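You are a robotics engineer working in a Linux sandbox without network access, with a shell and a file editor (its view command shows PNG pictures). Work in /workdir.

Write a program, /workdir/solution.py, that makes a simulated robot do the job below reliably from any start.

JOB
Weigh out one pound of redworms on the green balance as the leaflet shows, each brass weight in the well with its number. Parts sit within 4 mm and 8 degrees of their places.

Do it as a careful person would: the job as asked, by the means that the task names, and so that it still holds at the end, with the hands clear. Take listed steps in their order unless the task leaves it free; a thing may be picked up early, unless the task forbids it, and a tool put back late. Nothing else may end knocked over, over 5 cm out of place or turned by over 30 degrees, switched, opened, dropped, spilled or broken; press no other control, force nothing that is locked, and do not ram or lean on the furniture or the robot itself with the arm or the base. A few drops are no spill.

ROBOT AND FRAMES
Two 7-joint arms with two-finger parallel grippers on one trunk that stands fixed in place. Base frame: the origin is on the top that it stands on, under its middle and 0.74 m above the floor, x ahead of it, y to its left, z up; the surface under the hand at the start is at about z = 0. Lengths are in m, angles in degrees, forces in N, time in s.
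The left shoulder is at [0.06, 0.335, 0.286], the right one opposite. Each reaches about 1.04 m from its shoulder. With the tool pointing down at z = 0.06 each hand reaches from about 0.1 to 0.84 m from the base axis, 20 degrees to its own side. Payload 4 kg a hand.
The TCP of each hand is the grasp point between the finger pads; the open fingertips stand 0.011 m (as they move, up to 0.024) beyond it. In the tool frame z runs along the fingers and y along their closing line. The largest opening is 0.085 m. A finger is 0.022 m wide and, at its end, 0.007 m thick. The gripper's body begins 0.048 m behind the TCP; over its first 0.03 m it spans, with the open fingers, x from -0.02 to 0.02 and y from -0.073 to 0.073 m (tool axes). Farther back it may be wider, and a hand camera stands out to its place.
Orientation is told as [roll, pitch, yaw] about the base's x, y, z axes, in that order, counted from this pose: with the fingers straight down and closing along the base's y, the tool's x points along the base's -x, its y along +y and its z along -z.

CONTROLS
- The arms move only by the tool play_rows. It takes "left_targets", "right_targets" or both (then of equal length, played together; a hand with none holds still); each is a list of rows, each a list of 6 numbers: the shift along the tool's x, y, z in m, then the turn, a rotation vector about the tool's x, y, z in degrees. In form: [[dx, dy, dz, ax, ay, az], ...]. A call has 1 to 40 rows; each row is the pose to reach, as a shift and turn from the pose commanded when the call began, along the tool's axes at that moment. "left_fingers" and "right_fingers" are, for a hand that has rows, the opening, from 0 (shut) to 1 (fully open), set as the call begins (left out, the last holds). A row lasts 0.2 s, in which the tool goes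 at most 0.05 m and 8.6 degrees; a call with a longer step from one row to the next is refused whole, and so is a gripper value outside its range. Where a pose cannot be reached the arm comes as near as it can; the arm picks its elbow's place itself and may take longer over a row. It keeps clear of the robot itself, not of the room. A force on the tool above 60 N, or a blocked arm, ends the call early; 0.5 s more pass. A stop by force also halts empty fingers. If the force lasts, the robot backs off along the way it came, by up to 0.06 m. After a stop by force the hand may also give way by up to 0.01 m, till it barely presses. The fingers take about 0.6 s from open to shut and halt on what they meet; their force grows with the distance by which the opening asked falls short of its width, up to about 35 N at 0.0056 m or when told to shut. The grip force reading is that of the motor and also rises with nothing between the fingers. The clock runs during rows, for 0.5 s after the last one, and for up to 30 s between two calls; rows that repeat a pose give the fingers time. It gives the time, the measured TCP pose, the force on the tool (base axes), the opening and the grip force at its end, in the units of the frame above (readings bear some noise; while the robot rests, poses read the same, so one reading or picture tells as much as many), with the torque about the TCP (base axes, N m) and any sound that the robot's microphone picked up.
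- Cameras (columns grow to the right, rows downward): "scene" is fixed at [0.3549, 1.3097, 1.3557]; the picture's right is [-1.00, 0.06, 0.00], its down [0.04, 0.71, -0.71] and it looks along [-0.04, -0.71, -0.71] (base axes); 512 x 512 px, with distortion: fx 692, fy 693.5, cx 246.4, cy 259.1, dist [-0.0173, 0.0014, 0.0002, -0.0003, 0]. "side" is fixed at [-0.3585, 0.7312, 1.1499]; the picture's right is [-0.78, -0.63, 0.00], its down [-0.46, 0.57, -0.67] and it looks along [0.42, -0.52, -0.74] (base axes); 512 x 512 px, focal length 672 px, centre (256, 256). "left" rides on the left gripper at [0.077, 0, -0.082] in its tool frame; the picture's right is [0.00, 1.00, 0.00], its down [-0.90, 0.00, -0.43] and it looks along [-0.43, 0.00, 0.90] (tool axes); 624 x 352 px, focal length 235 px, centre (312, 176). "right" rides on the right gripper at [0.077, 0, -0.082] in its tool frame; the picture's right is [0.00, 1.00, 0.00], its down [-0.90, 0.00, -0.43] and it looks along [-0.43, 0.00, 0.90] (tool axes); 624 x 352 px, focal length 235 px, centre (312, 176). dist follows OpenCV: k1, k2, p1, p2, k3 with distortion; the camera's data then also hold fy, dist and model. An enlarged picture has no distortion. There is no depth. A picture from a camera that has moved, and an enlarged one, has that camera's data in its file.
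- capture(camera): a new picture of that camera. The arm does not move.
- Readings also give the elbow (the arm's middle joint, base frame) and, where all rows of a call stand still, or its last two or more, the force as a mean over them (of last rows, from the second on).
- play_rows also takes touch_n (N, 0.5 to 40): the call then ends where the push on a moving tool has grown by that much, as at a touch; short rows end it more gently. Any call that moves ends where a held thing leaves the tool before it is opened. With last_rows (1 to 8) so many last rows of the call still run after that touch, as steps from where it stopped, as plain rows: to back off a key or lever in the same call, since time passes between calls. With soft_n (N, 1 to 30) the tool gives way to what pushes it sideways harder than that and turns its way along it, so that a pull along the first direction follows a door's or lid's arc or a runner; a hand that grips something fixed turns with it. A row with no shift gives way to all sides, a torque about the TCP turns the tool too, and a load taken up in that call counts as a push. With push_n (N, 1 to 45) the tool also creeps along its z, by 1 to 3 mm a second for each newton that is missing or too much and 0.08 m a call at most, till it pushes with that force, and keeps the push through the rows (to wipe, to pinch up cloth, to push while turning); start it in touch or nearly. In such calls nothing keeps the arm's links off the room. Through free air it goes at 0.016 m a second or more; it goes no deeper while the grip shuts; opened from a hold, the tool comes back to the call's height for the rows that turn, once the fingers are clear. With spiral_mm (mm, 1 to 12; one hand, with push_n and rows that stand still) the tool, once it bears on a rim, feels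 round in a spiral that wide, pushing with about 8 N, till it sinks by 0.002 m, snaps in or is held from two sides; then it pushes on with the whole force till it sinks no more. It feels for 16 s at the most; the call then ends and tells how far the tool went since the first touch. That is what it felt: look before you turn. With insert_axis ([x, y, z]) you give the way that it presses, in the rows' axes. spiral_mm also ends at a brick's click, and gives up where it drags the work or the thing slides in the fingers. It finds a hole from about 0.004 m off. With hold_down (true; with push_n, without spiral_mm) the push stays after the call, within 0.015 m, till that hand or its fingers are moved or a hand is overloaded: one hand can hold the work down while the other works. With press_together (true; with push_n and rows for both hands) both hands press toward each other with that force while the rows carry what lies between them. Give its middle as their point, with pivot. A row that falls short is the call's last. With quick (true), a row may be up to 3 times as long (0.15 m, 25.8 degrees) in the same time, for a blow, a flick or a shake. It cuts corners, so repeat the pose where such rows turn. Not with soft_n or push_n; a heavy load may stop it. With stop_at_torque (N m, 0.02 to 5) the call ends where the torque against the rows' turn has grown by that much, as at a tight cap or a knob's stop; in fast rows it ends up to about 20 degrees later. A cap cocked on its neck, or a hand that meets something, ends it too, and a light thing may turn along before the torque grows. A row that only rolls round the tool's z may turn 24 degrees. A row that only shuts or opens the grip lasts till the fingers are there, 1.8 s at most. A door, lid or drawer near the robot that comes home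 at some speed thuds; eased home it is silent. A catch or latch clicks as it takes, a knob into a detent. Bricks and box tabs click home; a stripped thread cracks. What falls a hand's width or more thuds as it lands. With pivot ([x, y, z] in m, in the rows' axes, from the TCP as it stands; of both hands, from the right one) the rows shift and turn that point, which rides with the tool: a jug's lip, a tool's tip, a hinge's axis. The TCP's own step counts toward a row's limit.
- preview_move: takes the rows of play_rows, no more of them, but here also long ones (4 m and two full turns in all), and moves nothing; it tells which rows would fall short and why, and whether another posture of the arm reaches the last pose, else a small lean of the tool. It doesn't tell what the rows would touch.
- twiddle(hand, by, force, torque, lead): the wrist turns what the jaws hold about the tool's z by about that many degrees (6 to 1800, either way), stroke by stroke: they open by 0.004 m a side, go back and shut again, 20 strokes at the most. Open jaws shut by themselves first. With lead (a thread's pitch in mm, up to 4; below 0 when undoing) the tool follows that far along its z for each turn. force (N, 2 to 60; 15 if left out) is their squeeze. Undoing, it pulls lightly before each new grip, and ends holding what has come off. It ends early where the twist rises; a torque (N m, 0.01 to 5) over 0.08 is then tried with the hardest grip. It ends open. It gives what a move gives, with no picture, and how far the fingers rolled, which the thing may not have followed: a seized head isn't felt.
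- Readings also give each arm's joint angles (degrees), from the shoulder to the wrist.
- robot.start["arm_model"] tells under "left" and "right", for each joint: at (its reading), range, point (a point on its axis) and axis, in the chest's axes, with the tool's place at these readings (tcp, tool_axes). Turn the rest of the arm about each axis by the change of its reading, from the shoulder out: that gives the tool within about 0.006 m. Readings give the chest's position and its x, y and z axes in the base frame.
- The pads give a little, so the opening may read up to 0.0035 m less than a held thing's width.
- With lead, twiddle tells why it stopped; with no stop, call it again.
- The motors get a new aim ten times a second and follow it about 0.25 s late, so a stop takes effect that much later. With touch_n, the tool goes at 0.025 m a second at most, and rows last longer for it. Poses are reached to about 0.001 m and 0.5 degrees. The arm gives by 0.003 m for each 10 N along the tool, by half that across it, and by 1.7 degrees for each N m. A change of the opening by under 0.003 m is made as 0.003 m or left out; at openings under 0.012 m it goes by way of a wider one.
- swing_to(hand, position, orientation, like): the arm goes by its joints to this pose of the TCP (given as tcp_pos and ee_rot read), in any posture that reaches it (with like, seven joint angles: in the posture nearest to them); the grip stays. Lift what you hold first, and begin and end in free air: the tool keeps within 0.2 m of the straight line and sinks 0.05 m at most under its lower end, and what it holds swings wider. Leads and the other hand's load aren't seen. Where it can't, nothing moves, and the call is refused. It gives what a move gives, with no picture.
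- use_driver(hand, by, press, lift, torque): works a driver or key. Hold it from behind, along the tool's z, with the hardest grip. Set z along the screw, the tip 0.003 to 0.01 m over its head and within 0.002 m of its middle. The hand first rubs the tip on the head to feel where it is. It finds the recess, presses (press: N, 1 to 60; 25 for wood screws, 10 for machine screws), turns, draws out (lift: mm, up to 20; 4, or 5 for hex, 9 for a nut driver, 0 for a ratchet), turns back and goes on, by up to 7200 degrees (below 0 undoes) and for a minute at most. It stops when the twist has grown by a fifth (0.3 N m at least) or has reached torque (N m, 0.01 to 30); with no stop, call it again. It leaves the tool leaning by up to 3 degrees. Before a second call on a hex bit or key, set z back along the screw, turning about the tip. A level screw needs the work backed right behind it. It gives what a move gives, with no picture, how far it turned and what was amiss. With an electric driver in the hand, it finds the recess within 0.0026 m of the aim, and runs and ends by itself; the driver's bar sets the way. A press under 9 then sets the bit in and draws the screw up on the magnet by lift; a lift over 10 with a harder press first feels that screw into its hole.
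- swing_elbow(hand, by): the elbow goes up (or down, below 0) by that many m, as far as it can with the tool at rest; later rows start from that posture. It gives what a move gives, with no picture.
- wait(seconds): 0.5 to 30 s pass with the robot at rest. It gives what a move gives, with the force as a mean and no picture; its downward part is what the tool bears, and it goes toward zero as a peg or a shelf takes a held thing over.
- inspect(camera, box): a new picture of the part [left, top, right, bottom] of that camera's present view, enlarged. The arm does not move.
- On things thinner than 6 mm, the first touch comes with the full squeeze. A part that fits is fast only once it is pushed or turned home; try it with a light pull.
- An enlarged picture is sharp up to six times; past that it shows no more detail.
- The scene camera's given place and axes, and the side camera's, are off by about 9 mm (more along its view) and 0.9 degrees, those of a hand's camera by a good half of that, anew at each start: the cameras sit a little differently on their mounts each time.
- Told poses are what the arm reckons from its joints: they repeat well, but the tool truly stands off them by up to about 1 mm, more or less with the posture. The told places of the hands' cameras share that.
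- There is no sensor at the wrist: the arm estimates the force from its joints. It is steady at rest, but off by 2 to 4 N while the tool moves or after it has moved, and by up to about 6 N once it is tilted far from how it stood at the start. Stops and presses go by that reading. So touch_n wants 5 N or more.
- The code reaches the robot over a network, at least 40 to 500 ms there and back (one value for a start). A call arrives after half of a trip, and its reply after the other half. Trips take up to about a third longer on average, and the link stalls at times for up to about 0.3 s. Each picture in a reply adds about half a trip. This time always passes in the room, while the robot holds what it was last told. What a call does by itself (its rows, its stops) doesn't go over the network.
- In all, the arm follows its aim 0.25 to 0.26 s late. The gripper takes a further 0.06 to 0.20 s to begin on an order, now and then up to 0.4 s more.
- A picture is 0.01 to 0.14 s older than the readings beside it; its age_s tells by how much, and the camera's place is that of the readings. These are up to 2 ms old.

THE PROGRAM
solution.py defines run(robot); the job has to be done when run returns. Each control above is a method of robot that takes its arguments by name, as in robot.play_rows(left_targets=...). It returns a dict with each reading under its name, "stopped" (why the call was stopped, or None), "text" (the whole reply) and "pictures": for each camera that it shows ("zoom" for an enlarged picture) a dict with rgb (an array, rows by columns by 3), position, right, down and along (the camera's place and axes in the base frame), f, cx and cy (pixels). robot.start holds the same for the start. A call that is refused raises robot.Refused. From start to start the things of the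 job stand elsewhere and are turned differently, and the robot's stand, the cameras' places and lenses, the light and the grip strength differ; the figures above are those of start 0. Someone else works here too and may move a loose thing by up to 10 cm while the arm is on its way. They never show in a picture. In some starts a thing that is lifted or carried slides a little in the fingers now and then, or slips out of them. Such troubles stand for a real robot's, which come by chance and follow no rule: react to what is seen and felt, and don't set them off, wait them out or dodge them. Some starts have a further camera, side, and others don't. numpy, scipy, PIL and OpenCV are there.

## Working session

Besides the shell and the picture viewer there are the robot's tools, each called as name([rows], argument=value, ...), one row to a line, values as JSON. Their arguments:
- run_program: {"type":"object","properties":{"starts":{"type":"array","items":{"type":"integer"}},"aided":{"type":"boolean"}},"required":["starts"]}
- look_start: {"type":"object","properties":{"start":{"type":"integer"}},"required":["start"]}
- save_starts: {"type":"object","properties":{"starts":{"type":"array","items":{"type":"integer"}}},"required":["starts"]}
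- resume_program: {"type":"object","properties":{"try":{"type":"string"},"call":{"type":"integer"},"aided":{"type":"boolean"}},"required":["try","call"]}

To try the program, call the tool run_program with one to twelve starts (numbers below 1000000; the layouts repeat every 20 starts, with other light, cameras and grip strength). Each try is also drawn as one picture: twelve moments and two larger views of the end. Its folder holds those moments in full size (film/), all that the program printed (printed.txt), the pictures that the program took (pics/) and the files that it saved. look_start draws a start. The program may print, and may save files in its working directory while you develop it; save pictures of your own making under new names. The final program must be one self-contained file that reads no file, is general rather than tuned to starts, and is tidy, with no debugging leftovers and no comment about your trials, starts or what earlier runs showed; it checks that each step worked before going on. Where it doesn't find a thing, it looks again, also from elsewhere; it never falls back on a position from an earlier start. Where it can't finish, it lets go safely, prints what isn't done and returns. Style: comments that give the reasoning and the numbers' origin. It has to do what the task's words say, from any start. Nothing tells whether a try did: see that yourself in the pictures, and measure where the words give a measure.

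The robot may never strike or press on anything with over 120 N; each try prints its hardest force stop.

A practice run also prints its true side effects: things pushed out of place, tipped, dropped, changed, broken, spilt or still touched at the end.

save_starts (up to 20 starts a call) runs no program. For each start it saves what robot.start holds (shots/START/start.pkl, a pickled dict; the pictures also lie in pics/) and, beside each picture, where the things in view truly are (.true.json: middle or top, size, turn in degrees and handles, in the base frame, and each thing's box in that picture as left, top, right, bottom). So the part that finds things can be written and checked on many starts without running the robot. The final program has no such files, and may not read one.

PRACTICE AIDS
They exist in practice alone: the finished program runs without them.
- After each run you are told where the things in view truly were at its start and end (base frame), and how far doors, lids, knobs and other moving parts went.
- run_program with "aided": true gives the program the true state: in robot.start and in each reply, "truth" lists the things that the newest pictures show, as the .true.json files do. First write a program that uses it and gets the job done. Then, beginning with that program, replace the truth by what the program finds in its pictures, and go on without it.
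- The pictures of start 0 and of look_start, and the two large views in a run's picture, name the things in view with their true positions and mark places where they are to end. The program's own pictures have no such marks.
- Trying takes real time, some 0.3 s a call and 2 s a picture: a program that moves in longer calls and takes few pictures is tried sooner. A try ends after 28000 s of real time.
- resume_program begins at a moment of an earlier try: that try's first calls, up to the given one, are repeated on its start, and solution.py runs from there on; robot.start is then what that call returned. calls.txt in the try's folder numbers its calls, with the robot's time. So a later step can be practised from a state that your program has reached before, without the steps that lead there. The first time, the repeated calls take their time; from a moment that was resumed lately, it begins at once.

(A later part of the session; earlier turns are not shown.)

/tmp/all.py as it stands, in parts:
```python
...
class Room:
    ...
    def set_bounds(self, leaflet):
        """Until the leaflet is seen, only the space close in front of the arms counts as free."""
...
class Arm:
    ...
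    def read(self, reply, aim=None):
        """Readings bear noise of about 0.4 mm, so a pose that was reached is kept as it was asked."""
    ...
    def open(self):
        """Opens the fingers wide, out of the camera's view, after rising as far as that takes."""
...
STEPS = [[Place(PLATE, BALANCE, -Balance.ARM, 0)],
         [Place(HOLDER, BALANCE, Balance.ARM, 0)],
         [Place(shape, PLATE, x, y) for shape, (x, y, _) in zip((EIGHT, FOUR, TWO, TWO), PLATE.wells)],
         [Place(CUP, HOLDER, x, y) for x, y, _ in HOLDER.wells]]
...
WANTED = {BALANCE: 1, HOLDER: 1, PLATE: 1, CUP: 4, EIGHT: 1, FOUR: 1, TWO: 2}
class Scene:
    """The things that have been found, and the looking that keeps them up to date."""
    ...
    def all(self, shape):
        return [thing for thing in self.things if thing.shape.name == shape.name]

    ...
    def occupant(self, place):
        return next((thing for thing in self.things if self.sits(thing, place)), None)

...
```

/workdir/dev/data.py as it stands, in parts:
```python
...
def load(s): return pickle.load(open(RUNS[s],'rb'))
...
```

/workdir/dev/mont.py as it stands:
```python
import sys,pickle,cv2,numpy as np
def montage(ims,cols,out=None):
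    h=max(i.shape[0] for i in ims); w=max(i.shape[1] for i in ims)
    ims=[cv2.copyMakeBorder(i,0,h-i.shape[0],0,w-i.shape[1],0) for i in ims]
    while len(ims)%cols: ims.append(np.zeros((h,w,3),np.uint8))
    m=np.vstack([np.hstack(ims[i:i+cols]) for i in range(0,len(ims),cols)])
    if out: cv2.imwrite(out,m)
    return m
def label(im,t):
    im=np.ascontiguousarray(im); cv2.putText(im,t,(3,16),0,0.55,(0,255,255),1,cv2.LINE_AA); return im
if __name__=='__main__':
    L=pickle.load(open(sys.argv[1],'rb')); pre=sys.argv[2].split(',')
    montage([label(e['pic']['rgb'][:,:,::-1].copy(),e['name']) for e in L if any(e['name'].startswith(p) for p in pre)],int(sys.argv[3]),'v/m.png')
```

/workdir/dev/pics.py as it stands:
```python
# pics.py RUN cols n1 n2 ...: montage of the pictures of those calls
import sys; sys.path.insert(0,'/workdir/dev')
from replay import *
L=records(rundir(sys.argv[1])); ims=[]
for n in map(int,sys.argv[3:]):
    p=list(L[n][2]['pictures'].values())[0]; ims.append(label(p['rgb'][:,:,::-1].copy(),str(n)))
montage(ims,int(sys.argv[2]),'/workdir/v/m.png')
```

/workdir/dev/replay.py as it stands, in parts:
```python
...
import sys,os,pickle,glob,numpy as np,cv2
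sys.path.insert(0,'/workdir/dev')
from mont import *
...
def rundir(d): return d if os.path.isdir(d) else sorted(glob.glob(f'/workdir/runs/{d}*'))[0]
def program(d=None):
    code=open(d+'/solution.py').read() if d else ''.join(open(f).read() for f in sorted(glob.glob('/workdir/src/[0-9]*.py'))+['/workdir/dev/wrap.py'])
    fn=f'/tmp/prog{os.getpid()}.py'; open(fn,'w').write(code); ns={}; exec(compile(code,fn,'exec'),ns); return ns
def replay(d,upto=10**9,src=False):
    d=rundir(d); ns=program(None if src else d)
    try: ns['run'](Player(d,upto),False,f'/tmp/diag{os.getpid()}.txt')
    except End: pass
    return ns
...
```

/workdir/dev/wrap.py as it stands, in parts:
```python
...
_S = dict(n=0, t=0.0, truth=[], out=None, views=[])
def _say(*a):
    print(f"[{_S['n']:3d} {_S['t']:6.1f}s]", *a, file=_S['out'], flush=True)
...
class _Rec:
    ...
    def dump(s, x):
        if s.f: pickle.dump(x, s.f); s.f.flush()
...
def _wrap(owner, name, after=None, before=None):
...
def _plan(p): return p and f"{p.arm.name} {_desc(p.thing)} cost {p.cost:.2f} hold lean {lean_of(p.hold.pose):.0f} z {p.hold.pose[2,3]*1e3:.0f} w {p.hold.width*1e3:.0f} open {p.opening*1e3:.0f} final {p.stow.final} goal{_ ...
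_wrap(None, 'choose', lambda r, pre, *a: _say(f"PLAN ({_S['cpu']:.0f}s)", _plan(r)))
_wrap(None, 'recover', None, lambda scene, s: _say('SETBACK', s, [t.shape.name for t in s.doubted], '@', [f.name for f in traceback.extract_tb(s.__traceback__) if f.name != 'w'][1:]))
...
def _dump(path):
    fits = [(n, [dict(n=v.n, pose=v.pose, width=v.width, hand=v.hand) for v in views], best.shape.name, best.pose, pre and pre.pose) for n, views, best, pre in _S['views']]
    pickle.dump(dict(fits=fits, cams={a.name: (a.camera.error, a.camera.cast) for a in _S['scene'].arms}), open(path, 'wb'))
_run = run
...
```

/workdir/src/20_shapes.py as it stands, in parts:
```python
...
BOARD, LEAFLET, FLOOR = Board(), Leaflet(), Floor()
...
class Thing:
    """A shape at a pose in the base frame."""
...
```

```bash
cd /workdir; for s in 15 16 4; do echo == $s; grep -n -B7 -A9 SETBACK runs/008_start$s/diag.txt | cut -c1-215 | sed 's/^[0-9]*[-:]//' ; done | head -150
```

```text
== 15
[168  517.2s] PLAN (6s) left 8 oz weig at(278.8,249.6,30.4) tilt 0.0 yaw -0.0 cost 0.91 hold lean 15 z 58 w 16 open 30 final True goal(342.3,137.5,89.6)
[170  527.9s] refit ok  0.81 8 oz weig at(278.5,249.6,30.7) tilt 0.8 yaw 0.1 moved(-0.2,0.1,0.3) 0.8deg views [170] | err(-0.5,0.6,-0.3) true tilt 0 yaw -112.0
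[171  531.0s]    rows left 5 {'left_fingers': 0.351} tcp (298.6,238.0,133.9) F [-1.4, 0.8, 0.7] w 0.0304 g 0.1
[172  534.6s]    rows left 7 {'touch_n': 7} tcp (281.6,246.4,67.0) F [-0.9, 1.3, -0.4] w 0.0304 g 0.1
[173  536.6s]    rows left 5 {'left_fingers': 0.0} tcp (281.4,246.3,67.3) F [-1.0, 1.5, -0.5] w 0.0156 g 41.3
[174  539.3s] STOPPED play_rows stopped in row 11 (left hand): the held thing left the tool; the commanded pose is now the measured one
[174  539.3s]    rows left 11 {} tcp (295.4,237.1,146.8) F [-1.0, -0.8, -1.6] w 0.0 g 28.9
[174  539.3s] SETBACK the 8 oz weight slipped out of the fingers ['8 oz weight'] @ ['carry_out', 'take', 'move', 'read']
[175  541.9s]    rows left 6 {} tcp (303.5,231.9,185.9) F [-1.4, 0.0, 0.3] w 0.0 g 29.6
[176  544.3s]    rows left 5 {'left_fingers': 1.0} tcp (303.4,232.0,185.7) F [-1.4, 0.0, 0.5] w 0.0851 g 0.1
[187  587.7s] identify 0.82 8 oz weig at(265.6,271.4,27.3) tilt 89.9 yaw 57.6 views [185, 187] | err(0.6,0.4,0.3) true tilt 90 yaw -140.0
[187  587.7s] PLAN (9s) left 2 oz weig at(240.5,383.7,23.7) tilt 0.0 yaw 0.0 cost 0.90 hold lean 15 z 42 w 16 open 30 final True goal(278.3,137.4,89.6)
[189  607.2s] refit ok  0.88 2 oz weig at(240.7,383.7,24.2) tilt 0.3 yaw -0.0 moved(0.2,-0.0,0.5) 0.3deg views [189] | err(-0.3,0.7,0.2) true tilt 0 yaw 23.0
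[190  610.0s]    rows left 5 {'left_fingers': 0.351} tcp (262.3,389.6,119.2) F [0.1, 1.6, 0.2] w 0.0299 g 0.0
[191  613.5s]    rows left 6 {'touch_n': 7} tcp (244.5,383.4,52.0) F [0.3, 2.0, 2.6] w 0.0299 g 0.1
[192  615.7s]    rows left 5 {'left_fingers': 0.0} tcp (244.7,383.5,52.3) F [0.2, 0.9, 2.2] w 0.0156 g 40.7
[193  618.7s]    rows left 11 {} tcp (262.2,388.6,134.9) F [0.0, 0.5, 1.1] w 0.0156 g 40.9
== 16
[190  516.9s] PLAN (27s) left 4 oz weig at(169.7,285.9,17.9) tilt 0.0 yaw 0.0 cost 2.10 hold lean 30 z 50 w 16 open 30 final True goal(246.1,130.2,89.4)
[193  550.5s] refit ok  0.84 4 oz weig at(169.8,286.1,18.3) tilt 1.0 yaw -0.3 moved(0.0,0.2,0.4) 1.1deg views [193] | err(-0.2,0.1,0.3) true tilt 0 yaw 87.0
[194  553.2s]    rows left 5 {'left_fingers': 0.351} tcp (212.5,274.3,110.5) F [1.1, 0.4, 2.9] w 0.0304 g 0.1
[195  556.8s]    rows left 7 {'touch_n': 7} tcp (177.4,285.0,51.7) F [-0.5, -0.1, 3.8] w 0.0304 g 0.1
[196  558.8s]    rows left 5 {'left_fingers': 0.0} tcp (177.4,285.1,51.8) F [-0.3, 0.3, 3.9] w 0.0156 g 39.2
[197  560.3s] STOPPED play_rows stopped in row 5 (left hand): the held thing left the tool; the commanded pose is now the measured one
[197  560.3s]    rows left 11 {} tcp (187.6,282.7,85.0) F [-1.4, 0.5, 0.6] w 0.0 g 31.5
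[197  560.3s] SETBACK the 4 oz weight slipped out of the fingers ['4 oz weight'] @ ['carry_out', 'take', 'move', 'read']
[198  563.1s]    rows left 7 {} tcp (210.3,276.6,129.1) F [-0.2, 0.2, 2.9] w 0.0 g 30.9
[199  565.4s]    rows left 5 {'left_fingers': 1.0} tcp (210.3,276.6,129.0) F [-0.2, 0.2, 3.3] w 0.085 g 0.1
[211  599.4s] identify 0.78 4 oz weig at(168.2,293.7,17.7) tilt 0.5 yaw -0.0 views [208, 211] | err(0.2,-0.3,-0.3) true tilt 0 yaw 78.0
[211  599.4s] PLAN (23s) left 4 oz weig at(168.4,293.8,17.9) tilt 0.0 yaw -0.0 cost 2.18 hold lean 30 z 48 w 16 open 30 final True goal(246.1,130.2,89.4)
[214  631.8s] refit ok  0.84 4 oz weig at(168.6,294.2,18.5) tilt 0.9 yaw -0.0 moved(0.3,0.4,0.7) 0.9deg views [214] | err(0.6,0.2,0.5) true tilt 0 yaw 78.0
[215  635.0s]    rows left 5 {'left_fingers': 0.351} tcp (209.9,282.5,109.2) F [0.5, -0.1, 2.6] w 0.0304 g 0.0
[216  638.5s]    rows left 7 {'touch_n': 7} tcp (175.1,293.7,49.1) F [0.6, 1.5, 1.6] w 0.0304 g 0.1
[217  640.5s]    rows left 5 {'left_fingers': 0.0} tcp (175.1,293.8,49.3) F [0.5, 1.3, 2.0] w 0.016 g 39.0
[218  643.4s]    rows left 11 {} tcp (208.2,284.8,125.2) F [1.3, -0.6, 0.5] w 0.016 g 38.9
-
[295  831.0s] PLAN (2s) right cup of re at(357.5,-76.5,42.6) tilt 0.0 yaw -0.0 cost 0.75 hold lean 0 z 58 w 55 open 69 final True goal(338.8,179.9,95.9)
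[297  836.8s] refit ok  0.96 cup of re at(357.2,-75.8,43.4) tilt 0.3 yaw 0.4 moved(-0.3,0.7,0.8) 0.5deg views [297] | err(0.2,1.2,2.4) true tilt 0 yaw -73.0
[298  839.2s]    rows right 5 {'right_fingers': 0.812} tcp (357.4,-76.4,136.4) F [-1.2, 0.7, -0.4] w 0.0686 g 0.1
[299  842.6s]    rows right 7 {'touch_n': 7} tcp (357.8,-77.2,67.0) F [0.0, 0.6, 2.5] w 0.0686 g 0.0
[300  844.7s]    rows right 5 {'right_fingers': 0.0} tcp (357.5,-76.9,67.5) F [-0.1, 0.6, 2.1] w 0.0554 g 38.7
[301  847.9s] STOPPED play_rows stopped in row 11 (right hand): the held thing left the tool; the commanded pose is now the measured one
[301  847.9s]    rows right 11 {} tcp (357.6,-77.4,151.7) F [-1.6, 1.5, 0.8] w 0.0 g 31.3
[301  847.9s] SETBACK the cup of redworms slipped out of the fingers ['cup of redworms'] @ ['carry_out', 'take', 'move', 'read']
[302  850.9s]    rows right 8 {} tcp (357.1,-78.2,211.5) F [-1.6, 2.0, -1.8] w 0.0 g 31.3
[303  853.2s]    rows right 5 {'right_fingers': 1.0} tcp (357.1,-78.2,211.2) F [-1.5, 2.0, -1.9] w 0.085 g 0.0
[313  877.9s] identify 0.93 cup of re at(366.7,-77.8,43.7) tilt 0.2 yaw 0.0 views [311, 313] | err(0.7,0.2,2.7) true tilt 0 yaw -79.0
[313  877.9s] PLAN (0s) right cup of re at(366.8,-77.9,42.6) tilt 0.0 yaw 0.0 cost 0.55 hold lean 0 z 58 w 55 open 69 final True goal(338.8,179.9,95.9)
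[315  881.4s] refit ok  0.98 cup of re at(366.7,-77.9,43.1) tilt 0.3 yaw 0.0 moved(-0.1,-0.0,0.5) 0.3deg views [315] | err(0.7,0.1,2.1) true tilt 0 yaw -79.0
[316  883.7s]    rows right 5 {'right_fingers': 0.812} tcp (366.1,-77.5,137.0) F [-1.0, -1.2, 2.2] w 0.069 g 0.0
[317  887.2s]    rows right 6 {'touch_n': 7} tcp (366.4,-80.2,66.7) F [-1.6, 0.4, -0.2] w 0.069 g 0.2
[318  889.2s]    rows right 5 {'right_fingers': 0.0} tcp (366.5,-80.1,67.1) F [0.2, -0.1, 0.4] w 0.055 g 39.1
[319  892.1s]    rows right 11 {} tcp (366.2,-79.9,152.3) F [0.4, 1.3, -3.9] w 0.055 g 39.1
-
[360  962.1s]    rows right 5 {'right_fingers': 0.812} tcp (311.7,-323.7,134.9) F [-1.9, 1.8, -0.2] w 0.069 g 0.1
[361  965.5s]    rows right 7 {'touch_n': 7} tcp (293.8,-325.1,68.7) F [-2.0, 1.0, 3.1] w 0.069 g 0.0
[362  967.6s]    rows right 5 {'right_fingers': 0.0} tcp (294.0,-325.0,69.0) F [-1.8, 1.4, 4.3] w 0.055 g 39.0
[363  970.5s]    rows right 11 {} tcp (311.9,-325.5,151.6) F [-2.0, 1.3, -5.1] w 0.055 g 38.8
[364  970.5s] refit ok  0.78 cup of re at(309.8,-324.5,124.7) tilt 0.3 yaw 1.9 moved(-1.6,-0.9,-1.9) 1.8deg views [364] | err(-1.2,0.5,0.7) true tilt 1 yaw -85.0
[364  970.5s] gauge slid (-1.1,0.9,2.2) [-0.6 -0.2 -1.7] lag (0.6,1.6,0.4)
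[366  979.0s] STOPPED swing_to stopped (right hand): the held thing left the tool; the commanded pose is now the measured one
[366  979.0s] SETBACK the cup of redworms slipped out of the fingers ['cup of redworms'] @ ['carry_out', 'put', 'go', 'swing', 'read']
[367  981.7s]    rows right 8 {} tcp (456.4,4.6,323.8) F [-1.5, -0.4, -2.7] w 0.0 g 31.5
[368  984.0s]    rows right 5 {'right_fingers': 1.0} tcp (456.6,4.4,323.6) F [-1.5, -0.6, -2.4] w 0.085 g 0.1
[382 1021.2s] identify 0.78 cup of re at(516.0,162.6,23.9) tilt 86.8 yaw 18.0 views [380, 382] | err(1.0,0.6,-2.1) true tilt 87 yaw 104.0
[385 1035.6s] PLAN (10s) left cup of re at(516.0,162.6,26.2) tilt 86.8 yaw -161.6 cost 4.24 hold lean 60 z 59 w 55 open 69 final False goal(480.0,370.0,9.0)
[389 1050.9s] refit ok  0.75 cup of re at(516.9,161.4,24.9) tilt 87.1 yaw -176.8 moved(0.9,-1.2,-1.3) 0.9deg views [389] | err(1.9,-0.6,-1.1) true tilt 87 yaw 104.0
[390 1054.3s]    rows left 5 {'left_fingers': 0.812} tcp (563.5,198.2,97.8) F [1.8, 1.4, 0.5] w 0.0686 g 0.1
[391 1057.9s]    rows left 6 {'touch_n': 7} tcp (539.4,171.3,36.4) F [1.8, 2.4, 0.7] w 0.0686 g 0.1
[392 1059.8s]    rows left 5 {'left_fingers': 0.0} tcp (539.3,171.1,36.3) F [1.6, 2.4, 0.8] w 0.0558 g 38.1
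[393 1062.6s]    rows left 11 {} tcp (564.6,196.4,112.0) F [2.9, 2.2, -1.3] w 0.0558 g 38.4
== 4
[138  435.6s] refit ok  0.90 white cup at(255.6,196.1,110.6) tilt 0.1 yaw 103.4 moved(-2.3,-1.4,6.8) 0.3deg views [138] | err(-1.4,1.1,0.6) true tilt 0 yaw 13.0
[141  445.6s] PLAN (4s) left 2 oz weig at(423.2,487.2,23.7) tilt 0.0 yaw 0.0 cost 0.41 hold lean 0 z 42 w 16 open 30 final True goal(383.0,259.6,88.3)
[143  452.1s] refit ok  0.83 2 oz weig at(423.1,487.6,23.8) tilt 0.2 yaw -0.0 moved(-0.1,0.4,0.1) 0.2deg views [143] | err(0.1,0.6,-0.2) true tilt 0 yaw -29.0
[144  455.4s]    rows left 5 {'left_fingers': 0.351} tcp (423.3,487.5,120.5) F [-0.9, -1.6, -0.8] w 0.0304 g 0.1
[145  458.9s]    rows left 6 {'touch_n': 7} tcp (422.4,487.4,51.0) F [-1.4, -1.5, 0.6] w 0.0304 g 0.1
[146  460.8s]    rows left 5 {'left_fingers': 0.0} tcp (422.3,487.3,51.0) F [-1.4, -1.5, 0.8] w 0.0 g 24.8
[147  462.9s]    rows left 5 {'left_fingers': 0.351} tcp (422.3,487.3,50.9) F [-1.4, -1.5, 0.8] w 0.03 g 0.1
[147  462.9s] SETBACK the fingers did not close on the 2 oz weight as they should ['2 oz weight'] @ ['carry_out', 'take']
[148  465.3s]    rows left 5 {} tcp (422.2,487.3,91.8) F [-0.5, -0.1, -0.3] w 0.03 g 0.1
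[149  467.6s]    rows left 5 {'left_fingers': 1.0} tcp (422.1,487.3,91.4) F [-0.5, -0.1, -0.1] w 0.0852 g 0.0
[160  504.7s] identify 0.79 2 oz weig at(432.5,398.6,23.6) tilt 0.2 yaw -0.0 views [158, 160] | err(0.5,-0.4,-0.4) true tilt 0 yaw -24.0
[160  504.7s] PLAN (0s) left 2 oz weig at(432.6,398.6,23.7) tilt 0.0 yaw -0.0 cost 0.34 hold lean 0 z 42 w 16 open 30 final True goal(383.0,259.6,88.3)
[162  510.5s] refit ok  0.76 2 oz weig at(432.4,398.4,23.8) tilt 0.1 yaw -0.0 moved(-0.2,-0.3,0.1) 0.1deg views [162] | err(0.4,-0.6,-0.2) true tilt 0 yaw -24.0
[163  514.7s]    rows left 5 {'left_fingers': 0.351} tcp (432.2,399.0,120.5) F [1.3, -0.9, -1.4] w 0.0295 g 0.1
[164  518.3s]    rows left 6 {'touch_n': 7} tcp (431.7,397.8,50.3) F [-0.7, -0.3, -0.3] w 0.0295 g 0.0
[165  520.4s]    rows left 5 {'left_fingers': 0.0} tcp (431.5,397.8,50.1) F [-0.9, 0.7, -0.6] w 0.0161 g 34.6
[166  523.4s]    rows left 11 {} tcp (432.8,397.6,135.6) F [-0.6, -0.2, -1.6] w 0.0161 g 34.9
```

```bash
cd /workdir; for s in 15 16 14 4; do echo == $s; grep -E "PLAN|identify|FIRST|REFUSED|STOPPED|BAD" runs/008_start$s/diag.txt | cut -c1-175 ; done
```

```text
== 15
[ 49  193.3s] identify 0.86 green bal at(309.9,22.8,69.3) tilt 0.0 yaw -90.0 views [33, 36, 38, 44, 47, 49] | err(-0.1,2.8,0.3) true tilt 0 yaw -90.0
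[ 57  220.9s] identify 0.96 white cup at(474.0,-318.4,40.4) tilt 0.1 yaw 26.3 views [55, 57] | err(0.0,-0.4,0.4) true tilt 0 yaw 116.0
[ 63  244.3s] identify 0.92 black wei at(364.1,403.3,40.2) tilt 0.3 yaw -133.5 views [61, 63] | err(0.1,0.3,0.2) true tilt 0 yaw -133.0
[ 71  266.1s] identify 0.88 cup of re at(456.8,-1.1,33.8) tilt 0.2 yaw 0.0 views [69, 71] | err(0.8,-0.1,1.8) true tilt 0 yaw 10.0
[ 76  277.5s] identify 0.91 cup of re at(105.5,-156.0,33.9) tilt 0.0 yaw 0.0 views [74, 76] | err(0.5,-1.0,1.9) true tilt 0 yaw 137.0
[ 80  286.9s] identify 0.91 cup of re at(252.6,-170.3,43.2) tilt 0.1 yaw -0.0 views [78, 80] | err(0.6,-0.3,2.2) true tilt 0 yaw -4.0
[ 84  299.1s] identify 0.94 cup of re at(186.6,-369.1,43.3) tilt 0.2 yaw 0.0 views [82, 84] | err(0.6,-1.1,2.3) true tilt 0 yaw -13.0
[ 89  320.5s] identify 0.77 8 oz weig at(278.6,249.5,30.4) tilt 0.6 yaw -0.0 views [87, 89] | err(-0.4,0.5,-0.6) true tilt 0 yaw -112.0
[ 93  337.4s] identify 0.82 4 oz weig at(116.4,260.7,17.6) tilt 0.6 yaw -0.0 views [91, 93] | err(-0.6,0.7,-0.4) true tilt 0 yaw 164.0
[ 97  351.3s] identify 0.80 2 oz weig at(501.8,265.4,23.6) tilt 0.2 yaw -0.0 views [95, 97] | err(-0.2,0.4,-0.4) true tilt 0 yaw 62.0
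[101  365.0s] identify 0.79 2 oz weig at(240.4,383.6,23.5) tilt 0.3 yaw -0.0 views [99, 101] | err(-0.6,0.6,-0.5) true tilt 0 yaw 23.0
[101  365.0s] FIRST LOOK missing [] cal ['(-3.3,0.9,-0.4)', '(-2.6,3.2,7.8)']
[101  365.0s] PLAN (2s) left black wei at(364.2,403.2,40.2) tilt 0.2 yaw -133.4 cost 0.61 hold lean 0 z 60 w 14 open 28 final True goal(309.8,104.9,77.0)
[124  424.5s] PLAN (2s) right white cup at(473.8,-318.6,40.1) tilt 0.1 yaw 26.3 cost 0.63 hold lean 0 z 60 w 14 open 28 final True goal(309.8,-64.3,77.6)
[148  478.3s] PLAN (3s) left 2 oz weig at(501.9,265.4,23.7) tilt 0.0 yaw -0.0 cost 0.49 hold lean 0 z 42 w 16 open 30 final True goal(278.4,72.0,89.4)
[168  517.2s] PLAN (6s) left 8 oz weig at(278.8,249.6,30.4) tilt 0.0 yaw -0.0 cost 0.91 hold lean 15 z 58 w 16 open 30 final True goal(342.3,137.5,89.6)
[174  539.3s] STOPPED play_rows stopped in row 11 (left hand): the held thing left the tool; the commanded pose is now the measured one
[187  587.7s] identify 0.82 8 oz weig at(265.6,271.4,27.3) tilt 89.9 yaw 57.6 views [185, 187] | err(0.6,0.4,0.3) true tilt 90 yaw -140.0
[187  587.7s] PLAN (9s) left 2 oz weig at(240.5,383.7,23.7) tilt 0.0 yaw 0.0 cost 0.90 hold lean 15 z 42 w 16 open 30 final True goal(278.3,137.4,89.6)
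[202  634.6s] STOPPED play_rows stopped in row 7 (left hand): the force on the tool changed by as much as was asked; the commanded pose now lies on the row's line, as far alon
[207  641.5s] PLAN (22s) left 4 oz weig at(116.6,260.7,17.9) tilt 0.0 yaw 0.0 cost 2.36 hold lean 30 z 50 w 16 open 30 final True goal(342.7,73.2,89.3)
[231  706.5s] PLAN (11s) left 8 oz weig at(265.6,271.4,26.8) tilt 89.9 yaw -50.3 cost 6.34 hold lean 75 z 47 w 16 open 30 final False goal(440.0,260.0,9.0)
[250  772.8s] PLAN (0s) left 8 oz weig at(439.2,260.5,30.4) tilt 0.0 yaw 30.2 cost 0.76 hold lean 0 z 57 w 16 open 30 final True goal(342.6,137.1,89.2)
[275  823.0s] PLAN (4s) right cup of re at(456.9,-1.2,33.6) tilt 0.0 yaw 0.0 cost 0.67 hold lean 0 z 58 w 55 open 69 final True goal(342.7,-33.1,95.9)
[302  873.3s] PLAN (0s) right cup of re at(252.6,-170.4,42.6) tilt 0.0 yaw -0.0 cost 1.07 hold lean 0 z 58 w 55 open 69 final True goal(278.6,-33.2,95.5)
[325  916.5s] PLAN (1s) right cup of re at(105.5,-156.0,33.6) tilt 0.0 yaw -0.0 cost 1.12 hold lean 15 z 59 w 55 open 69 final True goal(342.3,-97.1,95.9)
[349  964.0s] PLAN (4s) right cup of re at(186.7,-369.1,42.6) tilt 0.0 yaw -0.0 cost 2.92 hold lean 30 z 59 w 55 open 69 final False goal(440.0,-260.0,9.0)
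[365 1003.4s] PLAN (0s) right cup of re at(362.8,-280.1,42.6) tilt 0.0 yaw -0.1 cost 0.66 hold lean 0 z 58 w 55 open 69 final True goal(278.4,-96.9,95.7)
== 16
[ 43  157.9s] identify 0.87 green bal at(304.2,125.9,69.3) tilt 0.0 yaw 27.6 views [28, 31, 33, 38, 41, 43] | err(-2.8,-1.1,0.3) true tilt 0 yaw 28.0
[ 54  197.2s] identify 0.96 white cup at(546.4,-219.6,40.3) tilt 0.1 yaw 49.1 views [52, 54] | err(-0.6,0.4,0.3) true tilt 0 yaw 139.0
[ 60  216.7s] identify 0.92 black wei at(358.4,462.7,40.3) tilt 0.2 yaw 73.2 views [58, 60] | err(-0.6,-0.3,0.3) true tilt 0 yaw 73.0
[ 66  236.5s] identify 0.88 cup of re at(124.2,-52.0,34.2) tilt 0.2 yaw 0.0 views [64, 66] | err(0.2,1.0,2.2) true tilt 0 yaw 11.0
[ 70  246.9s] identify 0.80 cup of re at(167.7,-210.2,23.7) tilt 86.2 yaw -159.7 views [68, 70] | err(-2.3,-0.2,-2.3) true tilt 87 yaw 116.0
[ 74  256.6s] identify 0.90 cup of re at(357.5,-76.5,43.5) tilt 0.1 yaw -0.0 views [72, 74] | err(0.5,0.5,2.5) true tilt 0 yaw -73.0
[ 78  265.1s] identify 0.92 cup of re at(293.3,-323.6,43.5) tilt 0.1 yaw -0.0 views [76, 78] | err(0.3,0.4,2.5) true tilt 0 yaw -85.0
[ 83  282.7s] identify 0.74 4 oz weig at(169.8,285.9,18.0) tilt 0.1 yaw 0.0 views [81, 83] | err(-0.2,-0.1,0.0) true tilt 0 yaw 87.0
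[ 87  296.6s] identify 0.80 8 oz weig at(234.6,491.6,30.8) tilt 0.4 yaw -0.0 views [85, 87] | err(-0.4,-0.4,-0.2) true tilt 0 yaw -65.0
[ 92  308.6s] identify 0.82 2 oz weig at(201.0,288.2,10.1) tilt 99.7 yaw 15.9 views [90, 92] | err(0.0,0.2,0.1) true tilt 100 yaw 46.0
[ 96  320.8s] identify 0.83 2 oz weig at(481.4,566.0,23.8) tilt 0.2 yaw 0.0 views [94, 96] | err(-0.6,-1.0,-0.2) true tilt 0 yaw 157.0
[ 96  320.8s] FIRST LOOK missing [] cal ['(-4.7,3.9,-1.2)', '(0.4,-0.6,1.1)']
[ 96  320.8s] PLAN (2s) left black wei at(358.9,463.6,40.1) tilt 0.1 yaw 73.2 cost 0.68 hold lean 0 z 60 w 14 open 28 final True goal(231.4,87.8,77.0)
[122  377.4s] PLAN (2s) right white cup at(546.9,-220.2,40.1) tilt 0.1 yaw 49.0 cost 0.65 hold lean 0 z 60 w 14 open 28 final True goal(382.9,166.5,77.7)
[145  426.8s] PLAN (3s) left 2 oz weig at(481.4,566.1,23.7) tilt 0.0 yaw 0.0 cost 0.44 hold lean 0 z 42 w 16 open 30 final True goal(275.1,73.8,89.4)
[166  467.6s] PLAN (4s) left 8 oz weig at(234.7,491.6,30.4) tilt 0.0 yaw 0.0 cost 1.02 hold lean 15 z 58 w 16 open 30 final True goal(189.0,100.6,89.6)
[190  516.9s] PLAN (27s) left 4 oz weig at(169.7,285.9,17.9) tilt 0.0 yaw 0.0 cost 2.10 hold lean 30 z 50 w 16 open 30 final True goal(246.1,130.2,89.4)
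[197  560.3s] STOPPED play_rows stopped in row 5 (left hand): the held thing left the tool; the commanded pose is now the measured one
[211  599.4s] identify 0.78 4 oz weig at(168.2,293.7,17.7) tilt 0.5 yaw -0.0 views [208, 211] | err(0.2,-0.3,-0.3) true tilt 0 yaw 78.0
[211  599.4s] PLAN (23s) left 4 oz weig at(168.4,293.8,17.9) tilt 0.0 yaw -0.0 cost 2.18 hold lean 30 z 48 w 16 open 30 final True goal(246.1,130.2,89.4)
[233  677.6s] PLAN (17s) left 2 oz weig at(201.0,288.2,10.2) tilt 99.7 yaw -176.8 cost 9.68 hold lean 120 z -1 w 22 open 36 final False goal(412.1,542.1,21.4)
[246  714.6s] STOPPED play_rows stopped in row 7 (left hand): the force on the tool changed by as much as was asked; the commanded pose now lies on the row's line, as far alon
[250  721.3s] PLAN (7s) left 2 oz weig at(460.3,450.3,19.0) tilt 100.2 yaw -86.2 cost 6.09 hold lean 60 z 30 w 16 open 30 final False goal(420.0,530.0,9.0)
[269  775.4s] PLAN (1s) left 2 oz weig at(420.0,529.8,23.7) tilt 0.0 yaw -60.6 cost 0.53 hold lean 0 z 42 w 16 open 30 final True goal(218.8,44.3,89.1)
[295  831.0s] PLAN (2s) right cup of re at(357.5,-76.5,42.6) tilt 0.0 yaw -0.0 cost 0.75 hold lean 0 z 58 w 55 open 69 final True goal(338.8,179.9,95.9)
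[301  847.9s] STOPPED play_rows stopped in row 11 (right hand): the held thing left the tool; the commanded pose is now the measured one
[313  877.9s] identify 0.93 cup of re at(366.7,-77.8,43.7) tilt 0.2 yaw 0.0 views [311, 313] | err(0.7,0.2,2.7) true tilt 0 yaw -79.0
[313  877.9s] PLAN (0s) right cup of re at(366.8,-77.9,42.6) tilt 0.0 yaw 0.0 cost 0.55 hold lean 0 z 58 w 55 open 69 final True goal(338.8,179.9,95.9)
[334  911.8s] PLAN (0s) right cup of re at(124.1,-51.9,33.6) tilt 0.0 yaw -0.0 cost 0.76 hold lean 0 z 58 w 55 open 69 final True goal(368.4,123.4,95.9)
[357  951.6s] PLAN (1s) right cup of re at(293.4,-323.6,42.6) tilt 0.0 yaw -0.0 cost 0.99 hold lean 15 z 59 w 55 open 69 final True goal(395.1,210.2,95.8)
[366  979.0s] STOPPED swing_to stopped (right hand): the held thing left the tool; the commanded pose is now the measured one
[382 1021.2s] identify 0.78 cup of re at(516.0,162.6,23.9) tilt 86.8 yaw 18.0 views [380, 382] | err(1.0,0.6,-2.1) true tilt 87 yaw 104.0
[385 1035.6s] PLAN (10s) left cup of re at(516.0,162.6,26.2) tilt 86.8 yaw -161.6 cost 4.24 hold lean 60 z 59 w 55 open 69 final False goal(480.0,370.0,9.0)
[396 1065.6s] REFUSED swing_to it found no way there; nothing moved
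[404 1086.2s] PLAN (0s) left cup of re at(399.9,508.8,44.3) tilt 4.2 yaw -38.4 cost 0.74 hold lean 0 z 58 w 55 open 69 final True goal(395.1,210.2,95.8)
[428 1134.4s] PLAN (6s) right cup of re at(167.7,-210.2,26.1) tilt 86.2 yaw 5.6 cost 6.16 hold lean 75 z 59 w 55 open 69 final False goal(440.0,-150.0,9.0)
[451 1184.7s] PLAN (0s) right cup of re at(440.5,-150.7,42.6) tilt 0.0 yaw -89.8 cost 0.76 hold lean 0 z 58 w 55 open 69 final True goal(425.1,152.4,95.6)
== 14
[ 46  181.5s] identify 0.87 green bal at(347.6,10.7,69.2) tilt 0.0 yaw -166.4 views [29, 32, 34, 41, 44, 46] | err(3.6,0.7,0.2) true tilt 0 yaw -167.0
[ 55  215.6s] identify 0.94 white cup at(465.6,-313.0,41.5) tilt 1.2 yaw 58.2 views [53, 55] | err(0.6,0.0,0.5) true tilt 1 yaw -32.0
[ 62  238.3s] identify 0.90 black wei at(361.5,494.1,39.5) tilt 0.2 yaw -169.7 views [60, 62] | err(-0.5,0.1,-0.5) true tilt 0 yaw -170.0
[ 70  264.1s] identify 0.83 cup of re at(116.0,-97.6,33.9) tilt 0.2 yaw -0.0 views [66, 70] | err(1.0,0.4,1.9) true tilt 0 yaw -85.0
[ 74  275.4s] identify 0.92 cup of re at(411.3,-145.5,43.4) tilt 0.1 yaw -0.0 views [72, 74] | err(1.3,0.5,2.4) true tilt 0 yaw 123.0
[ 78  283.9s] identify 0.93 cup of re at(194.3,-227.4,43.5) tilt 0.1 yaw -0.0 views [76, 78] | err(1.3,0.6,2.5) true tilt 0 yaw -95.0
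[ 82  293.8s] identify 0.88 cup of re at(229.8,-370.9,43.3) tilt 0.4 yaw -0.0 views [80, 82] | err(1.8,0.1,2.3) true tilt 0 yaw 129.0
[ 88  322.1s] identify 0.79 8 oz weig at(174.8,396.2,30.3) tilt 0.7 yaw -0.0 views [85, 88] | err(-0.2,0.2,-0.7) true tilt 0 yaw 48.0
[ 92  340.7s] identify 0.80 4 oz weig at(261.7,373.2,27.2) tilt 0.6 yaw -0.0 views [90, 92] | err(-0.3,0.2,0.2) true tilt 0 yaw 88.0
[ 96  356.4s] identify 0.85 2 oz weig at(130.8,328.5,9.7) tilt 100.0 yaw -0.1 views [94, 96] | err(-0.2,0.5,-0.3) true tilt 100 yaw -43.0
[100  369.4s] identify 0.81 2 oz weig at(464.9,301.4,23.3) tilt 0.5 yaw -0.0 views [98, 100] | err(-0.1,0.4,-0.7) true tilt 0 yaw -89.0
[100  369.4s] FIRST LOOK missing [] cal ['(-1.7,2.5,-16.0)', '(2.9,2.2,5.9)']
[100  369.4s] PLAN (1s) left black wei at(361.6,494.4,40.2) tilt 0.2 yaw -169.6 cost 0.52 hold lean 0 z 60 w 14 open 28 final True goal(427.0,30.0,77.0)
[122  422.2s] PLAN (2s) right white cup at(465.9,-313.0,40.9) tilt 1.2 yaw 58.1 cost 0.61 hold lean 0 z 60 w 14 open 28 final True goal(261.6,-10.3,76.9)
[149  479.9s] PLAN (3s) left 2 oz weig at(465.0,301.4,23.7) tilt 0.0 yaw 0.0 cost 0.47 hold lean 0 z 42 w 16 open 30 final True goal(389.3,53.6,89.8)
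[169  517.5s] PLAN (5s) left 4 oz weig at(261.7,373.4,26.8) tilt 0.0 yaw -0.0 cost 0.88 hold lean 15 z 49 w 16 open 30 final True goal(403.4,-8.8,89.5)
[189  560.8s] PLAN (13s) left 8 oz weig at(174.9,396.4,30.4) tilt 0.0 yaw 0.0 cost 2.18 hold lean 30 z 58 w 16 open 30 final True goal(465.8,5.8,89.3)
[213  629.1s] PLAN (6s) left 2 oz weig at(130.8,328.5,10.2) tilt 100.0 yaw 179.7 cost 11.11 hold lean 135 z -7 w 22 open 36 final False goal(412.8,406.6,21.5)
[230  667.1s] PLAN (9s) left 2 oz weig at(419.3,394.6,19.1) tilt 100.6 yaw -59.2 cost 6.16 hold lean 60 z 30 w 16 open 30 final False goal(420.0,194.0,0.0)
[249  721.9s] PLAN (1s) left 2 oz weig at(420.6,194.2,14.7) tilt 0.0 yaw 60.0 cost 0.50 hold lean 0 z 42 w 16 open 30 final True goal(450.5,68.5,89.0)
[273  768.0s] PLAN (3s) right cup of re at(411.3,-145.5,42.6) tilt 0.0 yaw 0.0 cost 0.70 hold lean 0 z 58 w 55 open 69 final True goal(301.3,-33.3,95.7)
[294  808.7s] PLAN (1s) right cup of re at(116.1,-97.6,33.6) tilt 0.0 yaw 0.0 cost 0.80 hold lean 15 z 59 w 55 open 69 final True goal(286.5,28.9,95.9)
[318  854.4s] PLAN (1s) right cup of re at(230.0,-370.7,42.6) tilt 0.0 yaw 0.0 cost 1.22 hold lean 15 z 59 w 55 open 69 final True goal(239.1,-48.2,96.0)
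[342  899.0s] PLAN (4s) right cup of re at(194.4,-227.3,42.6) tilt 0.0 yaw 0.0 cost 1.85 hold lean 15 z 62 w 55 open 69 final True goal(224.7,14.6,96.0)
== 4
[ 44  165.9s] identify 0.87 green bal at(341.1,216.5,69.4) tilt 0.0 yaw -166.6 views [29, 32, 34, 40, 42, 44] | err(2.1,1.5,0.4) true tilt 0 yaw -167.0
[ 49  189.5s] identify 0.94 white cup at(397.2,-277.1,40.5) tilt 0.1 yaw 12.6 views [47, 49] | err(-0.8,1.9,0.5) true tilt 0 yaw -77.0
[ 57  214.7s] identify 0.93 black wei at(377.3,635.2,39.0) tilt 9.4 yaw -19.3 views [55, 57] | err(0.3,0.2,0.0) true tilt 9 yaw -19.0
[ 62  230.2s] identify 0.86 cup of re at(121.1,35.7,23.5) tilt 86.1 yaw 137.8 views [60, 62] | err(-0.9,1.7,-2.5) true tilt 87 yaw -111.0
[ 66  244.8s] identify 0.89 cup of re at(448.1,56.3,34.4) tilt 0.2 yaw -0.0 views [64, 66] | err(1.1,0.3,2.4) true tilt 0 yaw 160.0
[ 73  264.4s] identify 0.92 cup of re at(239.9,-128.1,43.0) tilt 0.2 yaw -0.0 views [71, 73] | err(-1.1,1.9,2.0) true tilt 0 yaw 15.0
[ 77  276.3s] identify 0.86 cup of re at(142.0,-227.2,38.0) tilt 12.0 yaw -154.6 views [75, 77] | err(-1.0,0.8,2.0) true tilt 12 yaw 143.0
[ 82  295.7s] identify 0.81 8 oz weig at(260.5,503.0,30.7) tilt 0.7 yaw -0.0 views [80, 82] | err(0.5,0.0,-0.3) true tilt 0 yaw 127.0
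[ 86  305.8s] identify 0.68 2 oz weig at(223.6,663.6,9.9) tilt 99.7 yaw -81.7 views [84, 86] | err(0.6,0.6,-0.1) true tilt 100 yaw 22.0
[ 90  321.6s] identify 0.81 2 oz weig at(423.2,487.1,24.0) tilt 0.3 yaw -0.0 views [88, 90] | err(0.2,0.1,0.0) true tilt 0 yaw -29.0
[ 94  337.5s] identify 0.79 4 oz weig at(252.6,350.1,26.8) tilt 0.5 yaw 0.0 views [92, 94] | err(0.6,0.1,-0.2) true tilt 0 yaw 152.0
[ 94  337.5s] FIRST LOOK missing [] cal ['(0.4,1.9,2.5)', '(-0.4,-0.2,8.7)']
[ 94  337.5s] PLAN (1s) left black wei at(377.2,636.1,39.0) tilt 9.3 yaw -19.4 cost 0.61 hold lean 0 z 60 w 14 open 28 final True goal(421.2,235.3,77.0)
[117  389.3s] PLAN (3s) right white cup at(397.4,-278.2,40.0) tilt 0.0 yaw 12.6 cost 0.65 hold lean 0 z 60 w 14 open 28 final True goal(256.8,196.0,77.7)
[141  445.6s] PLAN (4s) left 2 oz weig at(423.2,487.2,23.7) tilt 0.0 yaw 0.0 cost 0.41 hold lean 0 z 42 w 16 open 30 final True goal(383.0,259.6,88.3)
[160  504.7s] identify 0.79 2 oz weig at(432.5,398.6,23.6) tilt 0.2 yaw -0.0 views [158, 160] | err(0.5,-0.4,-0.4) true tilt 0 yaw -24.0
[160  504.7s] PLAN (0s) left 2 oz weig at(432.6,398.6,23.7) tilt 0.0 yaw -0.0 cost 0.34 hold lean 0 z 42 w 16 open 30 final True goal(383.0,259.6,88.3)
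[180  543.2s] PLAN (9s) left 8 oz weig at(260.5,503.3,30.4) tilt 0.0 yaw -0.0 cost 0.78 hold lean 0 z 57 w 16 open 30 final True goal(460.8,210.5,89.3)
[200  593.4s] PLAN (9s) left 4 oz weig at(252.7,350.1,26.8) tilt 0.0 yaw 0.0 cost 0.92 hold lean 15 z 49 w 16 open 30 final True goal(398.0,195.9,89.0)
[223  651.6s] PLAN (7s) left 2 oz weig at(223.6,663.6,10.2) tilt 99.7 yaw 93.3 cost 8.01 hold lean 90 z 10 w 22 open 36 final False goal(433.5,429.1,21.4)
[236  684.3s] STOPPED play_rows stopped in row 7 (left hand): the force on the tool changed by as much as was asked; the commanded pose now lies on the row's line, as far alon
[240  690.9s] PLAN (12s) left 2 oz weig at(440.1,443.3,18.9) tilt 99.2 yaw 62.7 cost 5.64 hold lean 45 z 35 w 16 open 30 final False goal(440.0,442.0,9.0)
[259  756.2s] PLAN (0s) left 2 oz weig at(438.6,440.8,23.7) tilt 0.0 yaw 60.3 cost 0.54 hold lean 0 z 42 w 16 open 30 final True goal(446.2,272.9,89.5)
[280  795.6s] PLAN (3s) left cup of re at(448.2,56.5,33.6) tilt 0.0 yaw -0.0 cost 0.50 hold lean 0 z 58 w 55 open 69 final True goal(294.1,172.4,95.6)
[304  844.1s] PLAN (1s) right cup of re at(239.9,-128.0,42.6) tilt 0.0 yaw 0.0 cost 1.05 hold lean 0 z 58 w 55 open 69 final True goal(281.1,233.9,96.4)
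[330  895.6s] PLAN (5s) right cup of re at(142.6,-227.1,38.0) tilt 12.0 yaw 1.0 cost 2.20 hold lean 30 z 59 w 55 open 69 final True goal(231.9,157.7,95.6)
[358  955.4s] PLAN (2s) None
```

```bash
cd /workdir; python dev/pics.py 008_start4 2 60 62; ls runs/008_start4/film
```

```text
00_0s.png
01_27s.png
02_66s.png
03_120s.png
04_154s.png
05_201s.png
06_296s.png
07_377s.png
08_472s.png
09_593s.png
10_829s.png
11_956s.png
```

View /workdir/v/m.png

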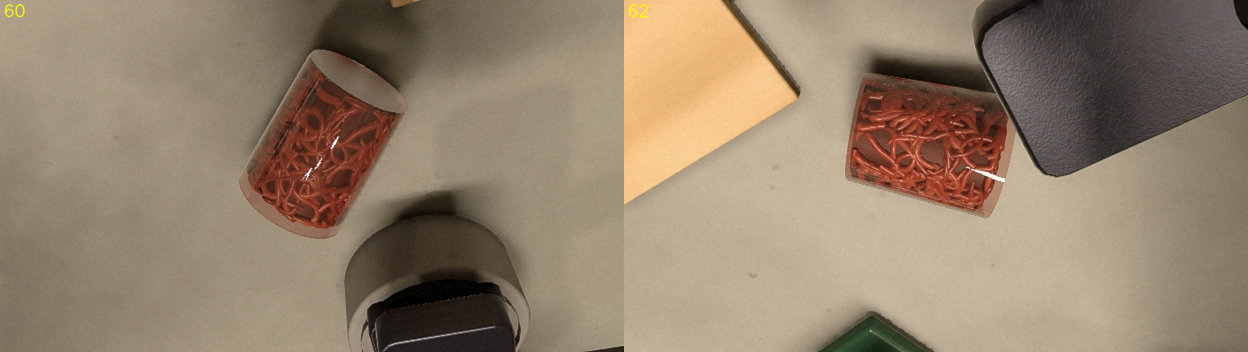

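View /workdir/runs/008_start4/film.png

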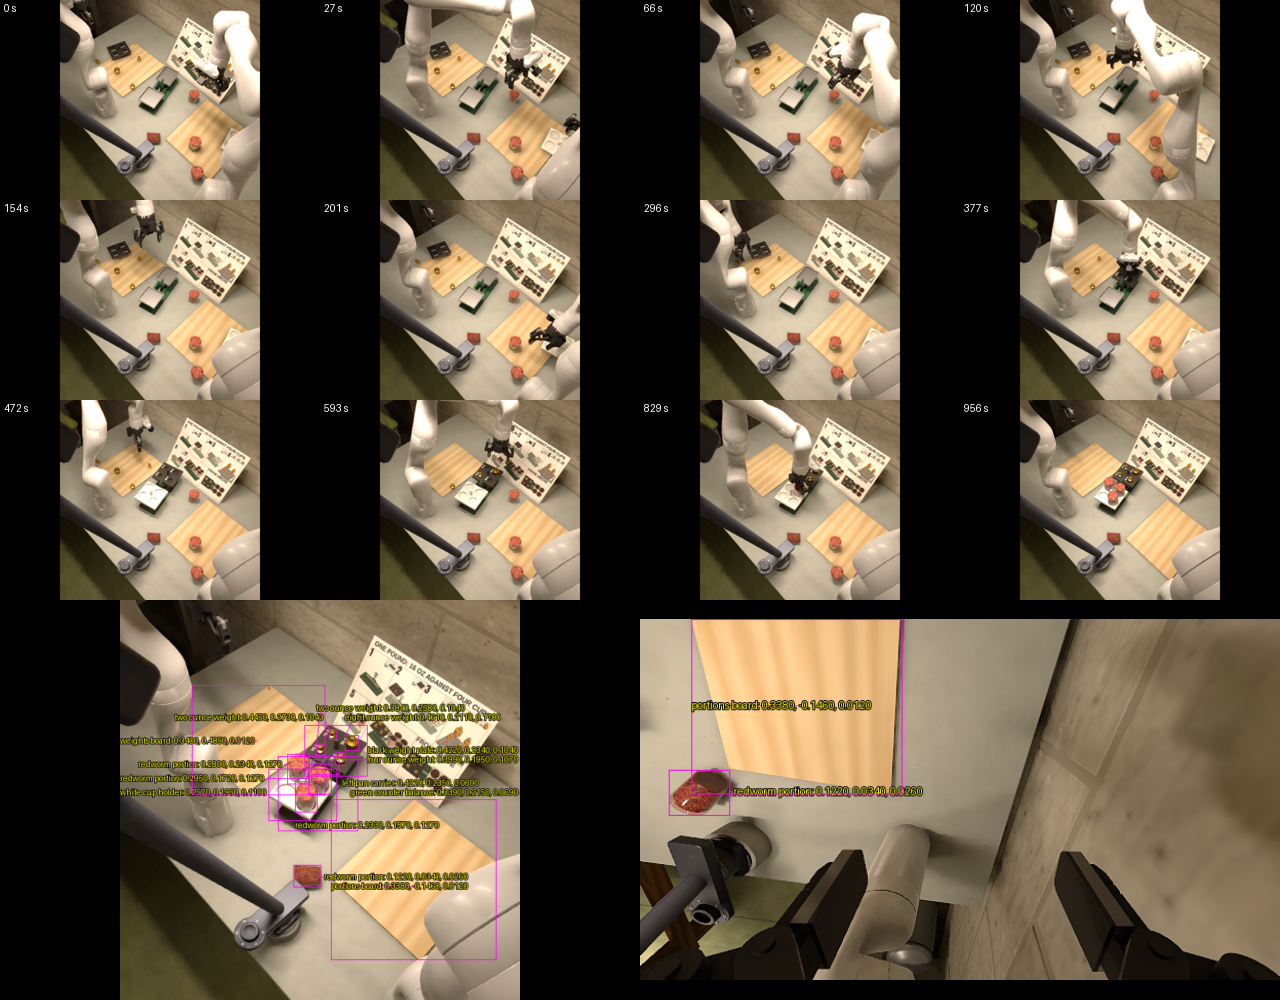

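```bash
cd /workdir; python - <<'EOF'
f='/workdir/dev/wrap.py'
s=open(f).read()
s=s.replace("""_wrap(None, 'choose', lambda r, pre, *a: _say(f"PLAN ({_S['cpu']:.0f}s)", _plan(r)))""",
"""def _state(sc): return dict(n=_S['n'], things=[(t.shape.name, getattr(t.shape, 'lean', 0), t.pose) for t in sc.things], arms=[(a.q, a.pose, a.width, a.camera.error, a.camera.cast) for a in sc.arms])
_wrap(None, 'choose', lambda r, pre, *a: _say(f"PLAN ({_S['cpu']:.0f}s)", _plan(r)), lambda sc, *a: _S.setdefault('states', []).append(_state(sc)))""")
s=s.replace("dict(fits=fits, ","dict(fits=fits, states=_S.get('states'), ")
open(f,'w').write(s)
EOF
cat > dev/state.py <<'EOF'
# state.py: builds a Scene (current src) from a state saved by the wrapper, with a robot that just goes where told
import sys; sys.path.insert(0,'/workdir/dev')
from replay import *
globals().update(program())
class Fake:
    class Refused(Exception): pass
    def __init__(s,st): s.start=st; s.r=dict(st)
    def swing_to(s,hand,position,orientation,like):
        s.r=dict(s.r); s.r[hand+'_tcp_pos']=position; s.r[hand+'_ee_rot']=orientation; s.r[hand+'_joint angles']=like; return s.r
def first(d):
    return pickle.load(open(rundir(d)+'/rec.pkl','rb'))
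def scene_from(start,state):
    sc=Scene(Fake(start)); shapes={s.name:s for s in (*WANTED,BOARD,LEAFLET)}
    for name,lean,pose in state['things']:
        sh=shapes[name]
        if lean: sh=TIPPED[lean>0]
        sc.things.append(Thing(sh,pose))
    sc.room.set_bounds(sc.all(LEAFLET)[0]); sc.room.travel=.078; sc.floor=[Thing(FLOOR,sc.all(LEAFLET)[0].pose)]
    for a,(q,pose,w,e,c) in zip(sc.arms,state['arms']): a.q,a.pose,a.width,a.camera.error,a.camera.cast=q,pose,w,e,c
    return sc
def states(d):
    d=rundir(d)
    if os.path.exists(d+'/states.pkl'): return pickle.load(open(d+'/states.pkl','rb'))
    return pickle.load(open(d+'/fits.pkl','rb'))['states']
def open_places(sc): return next(filter(None,[[p for p in step if not sc.occupant(p)] for step in STEPS]),None)
EOF
cat > /tmp/mkstates.py <<'EOF'
import sys; sys.path.insert(0,'/workdir/dev')
from replay import *
d=rundir(sys.argv[1]); ns=replay(d,src=True); pickle.dump(ns['_S']['states'],open(d+'/states.pkl','wb')); print(len(ns['_S']['states']))
EOF
export OMP_NUM_THREADS=1; (python /tmp/mkstates.py 008_start4 & python /tmp/mkstates.py 008_start16 & wait)
```

```text
Setback: the fingers did not close on the 2 oz weight as they should.
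Not in place: cup of redworms.
calls 358 time 955 cpu 233
13
Setback: the 4 oz weight slipped out of the fingers.
Setback: the cup of redworms slipped out of the fingers.
Setback: the cup of redworms slipped out of the fingers.
One pound of redworms is weighed out.
calls 488 time 1286 cpu 308
17
```

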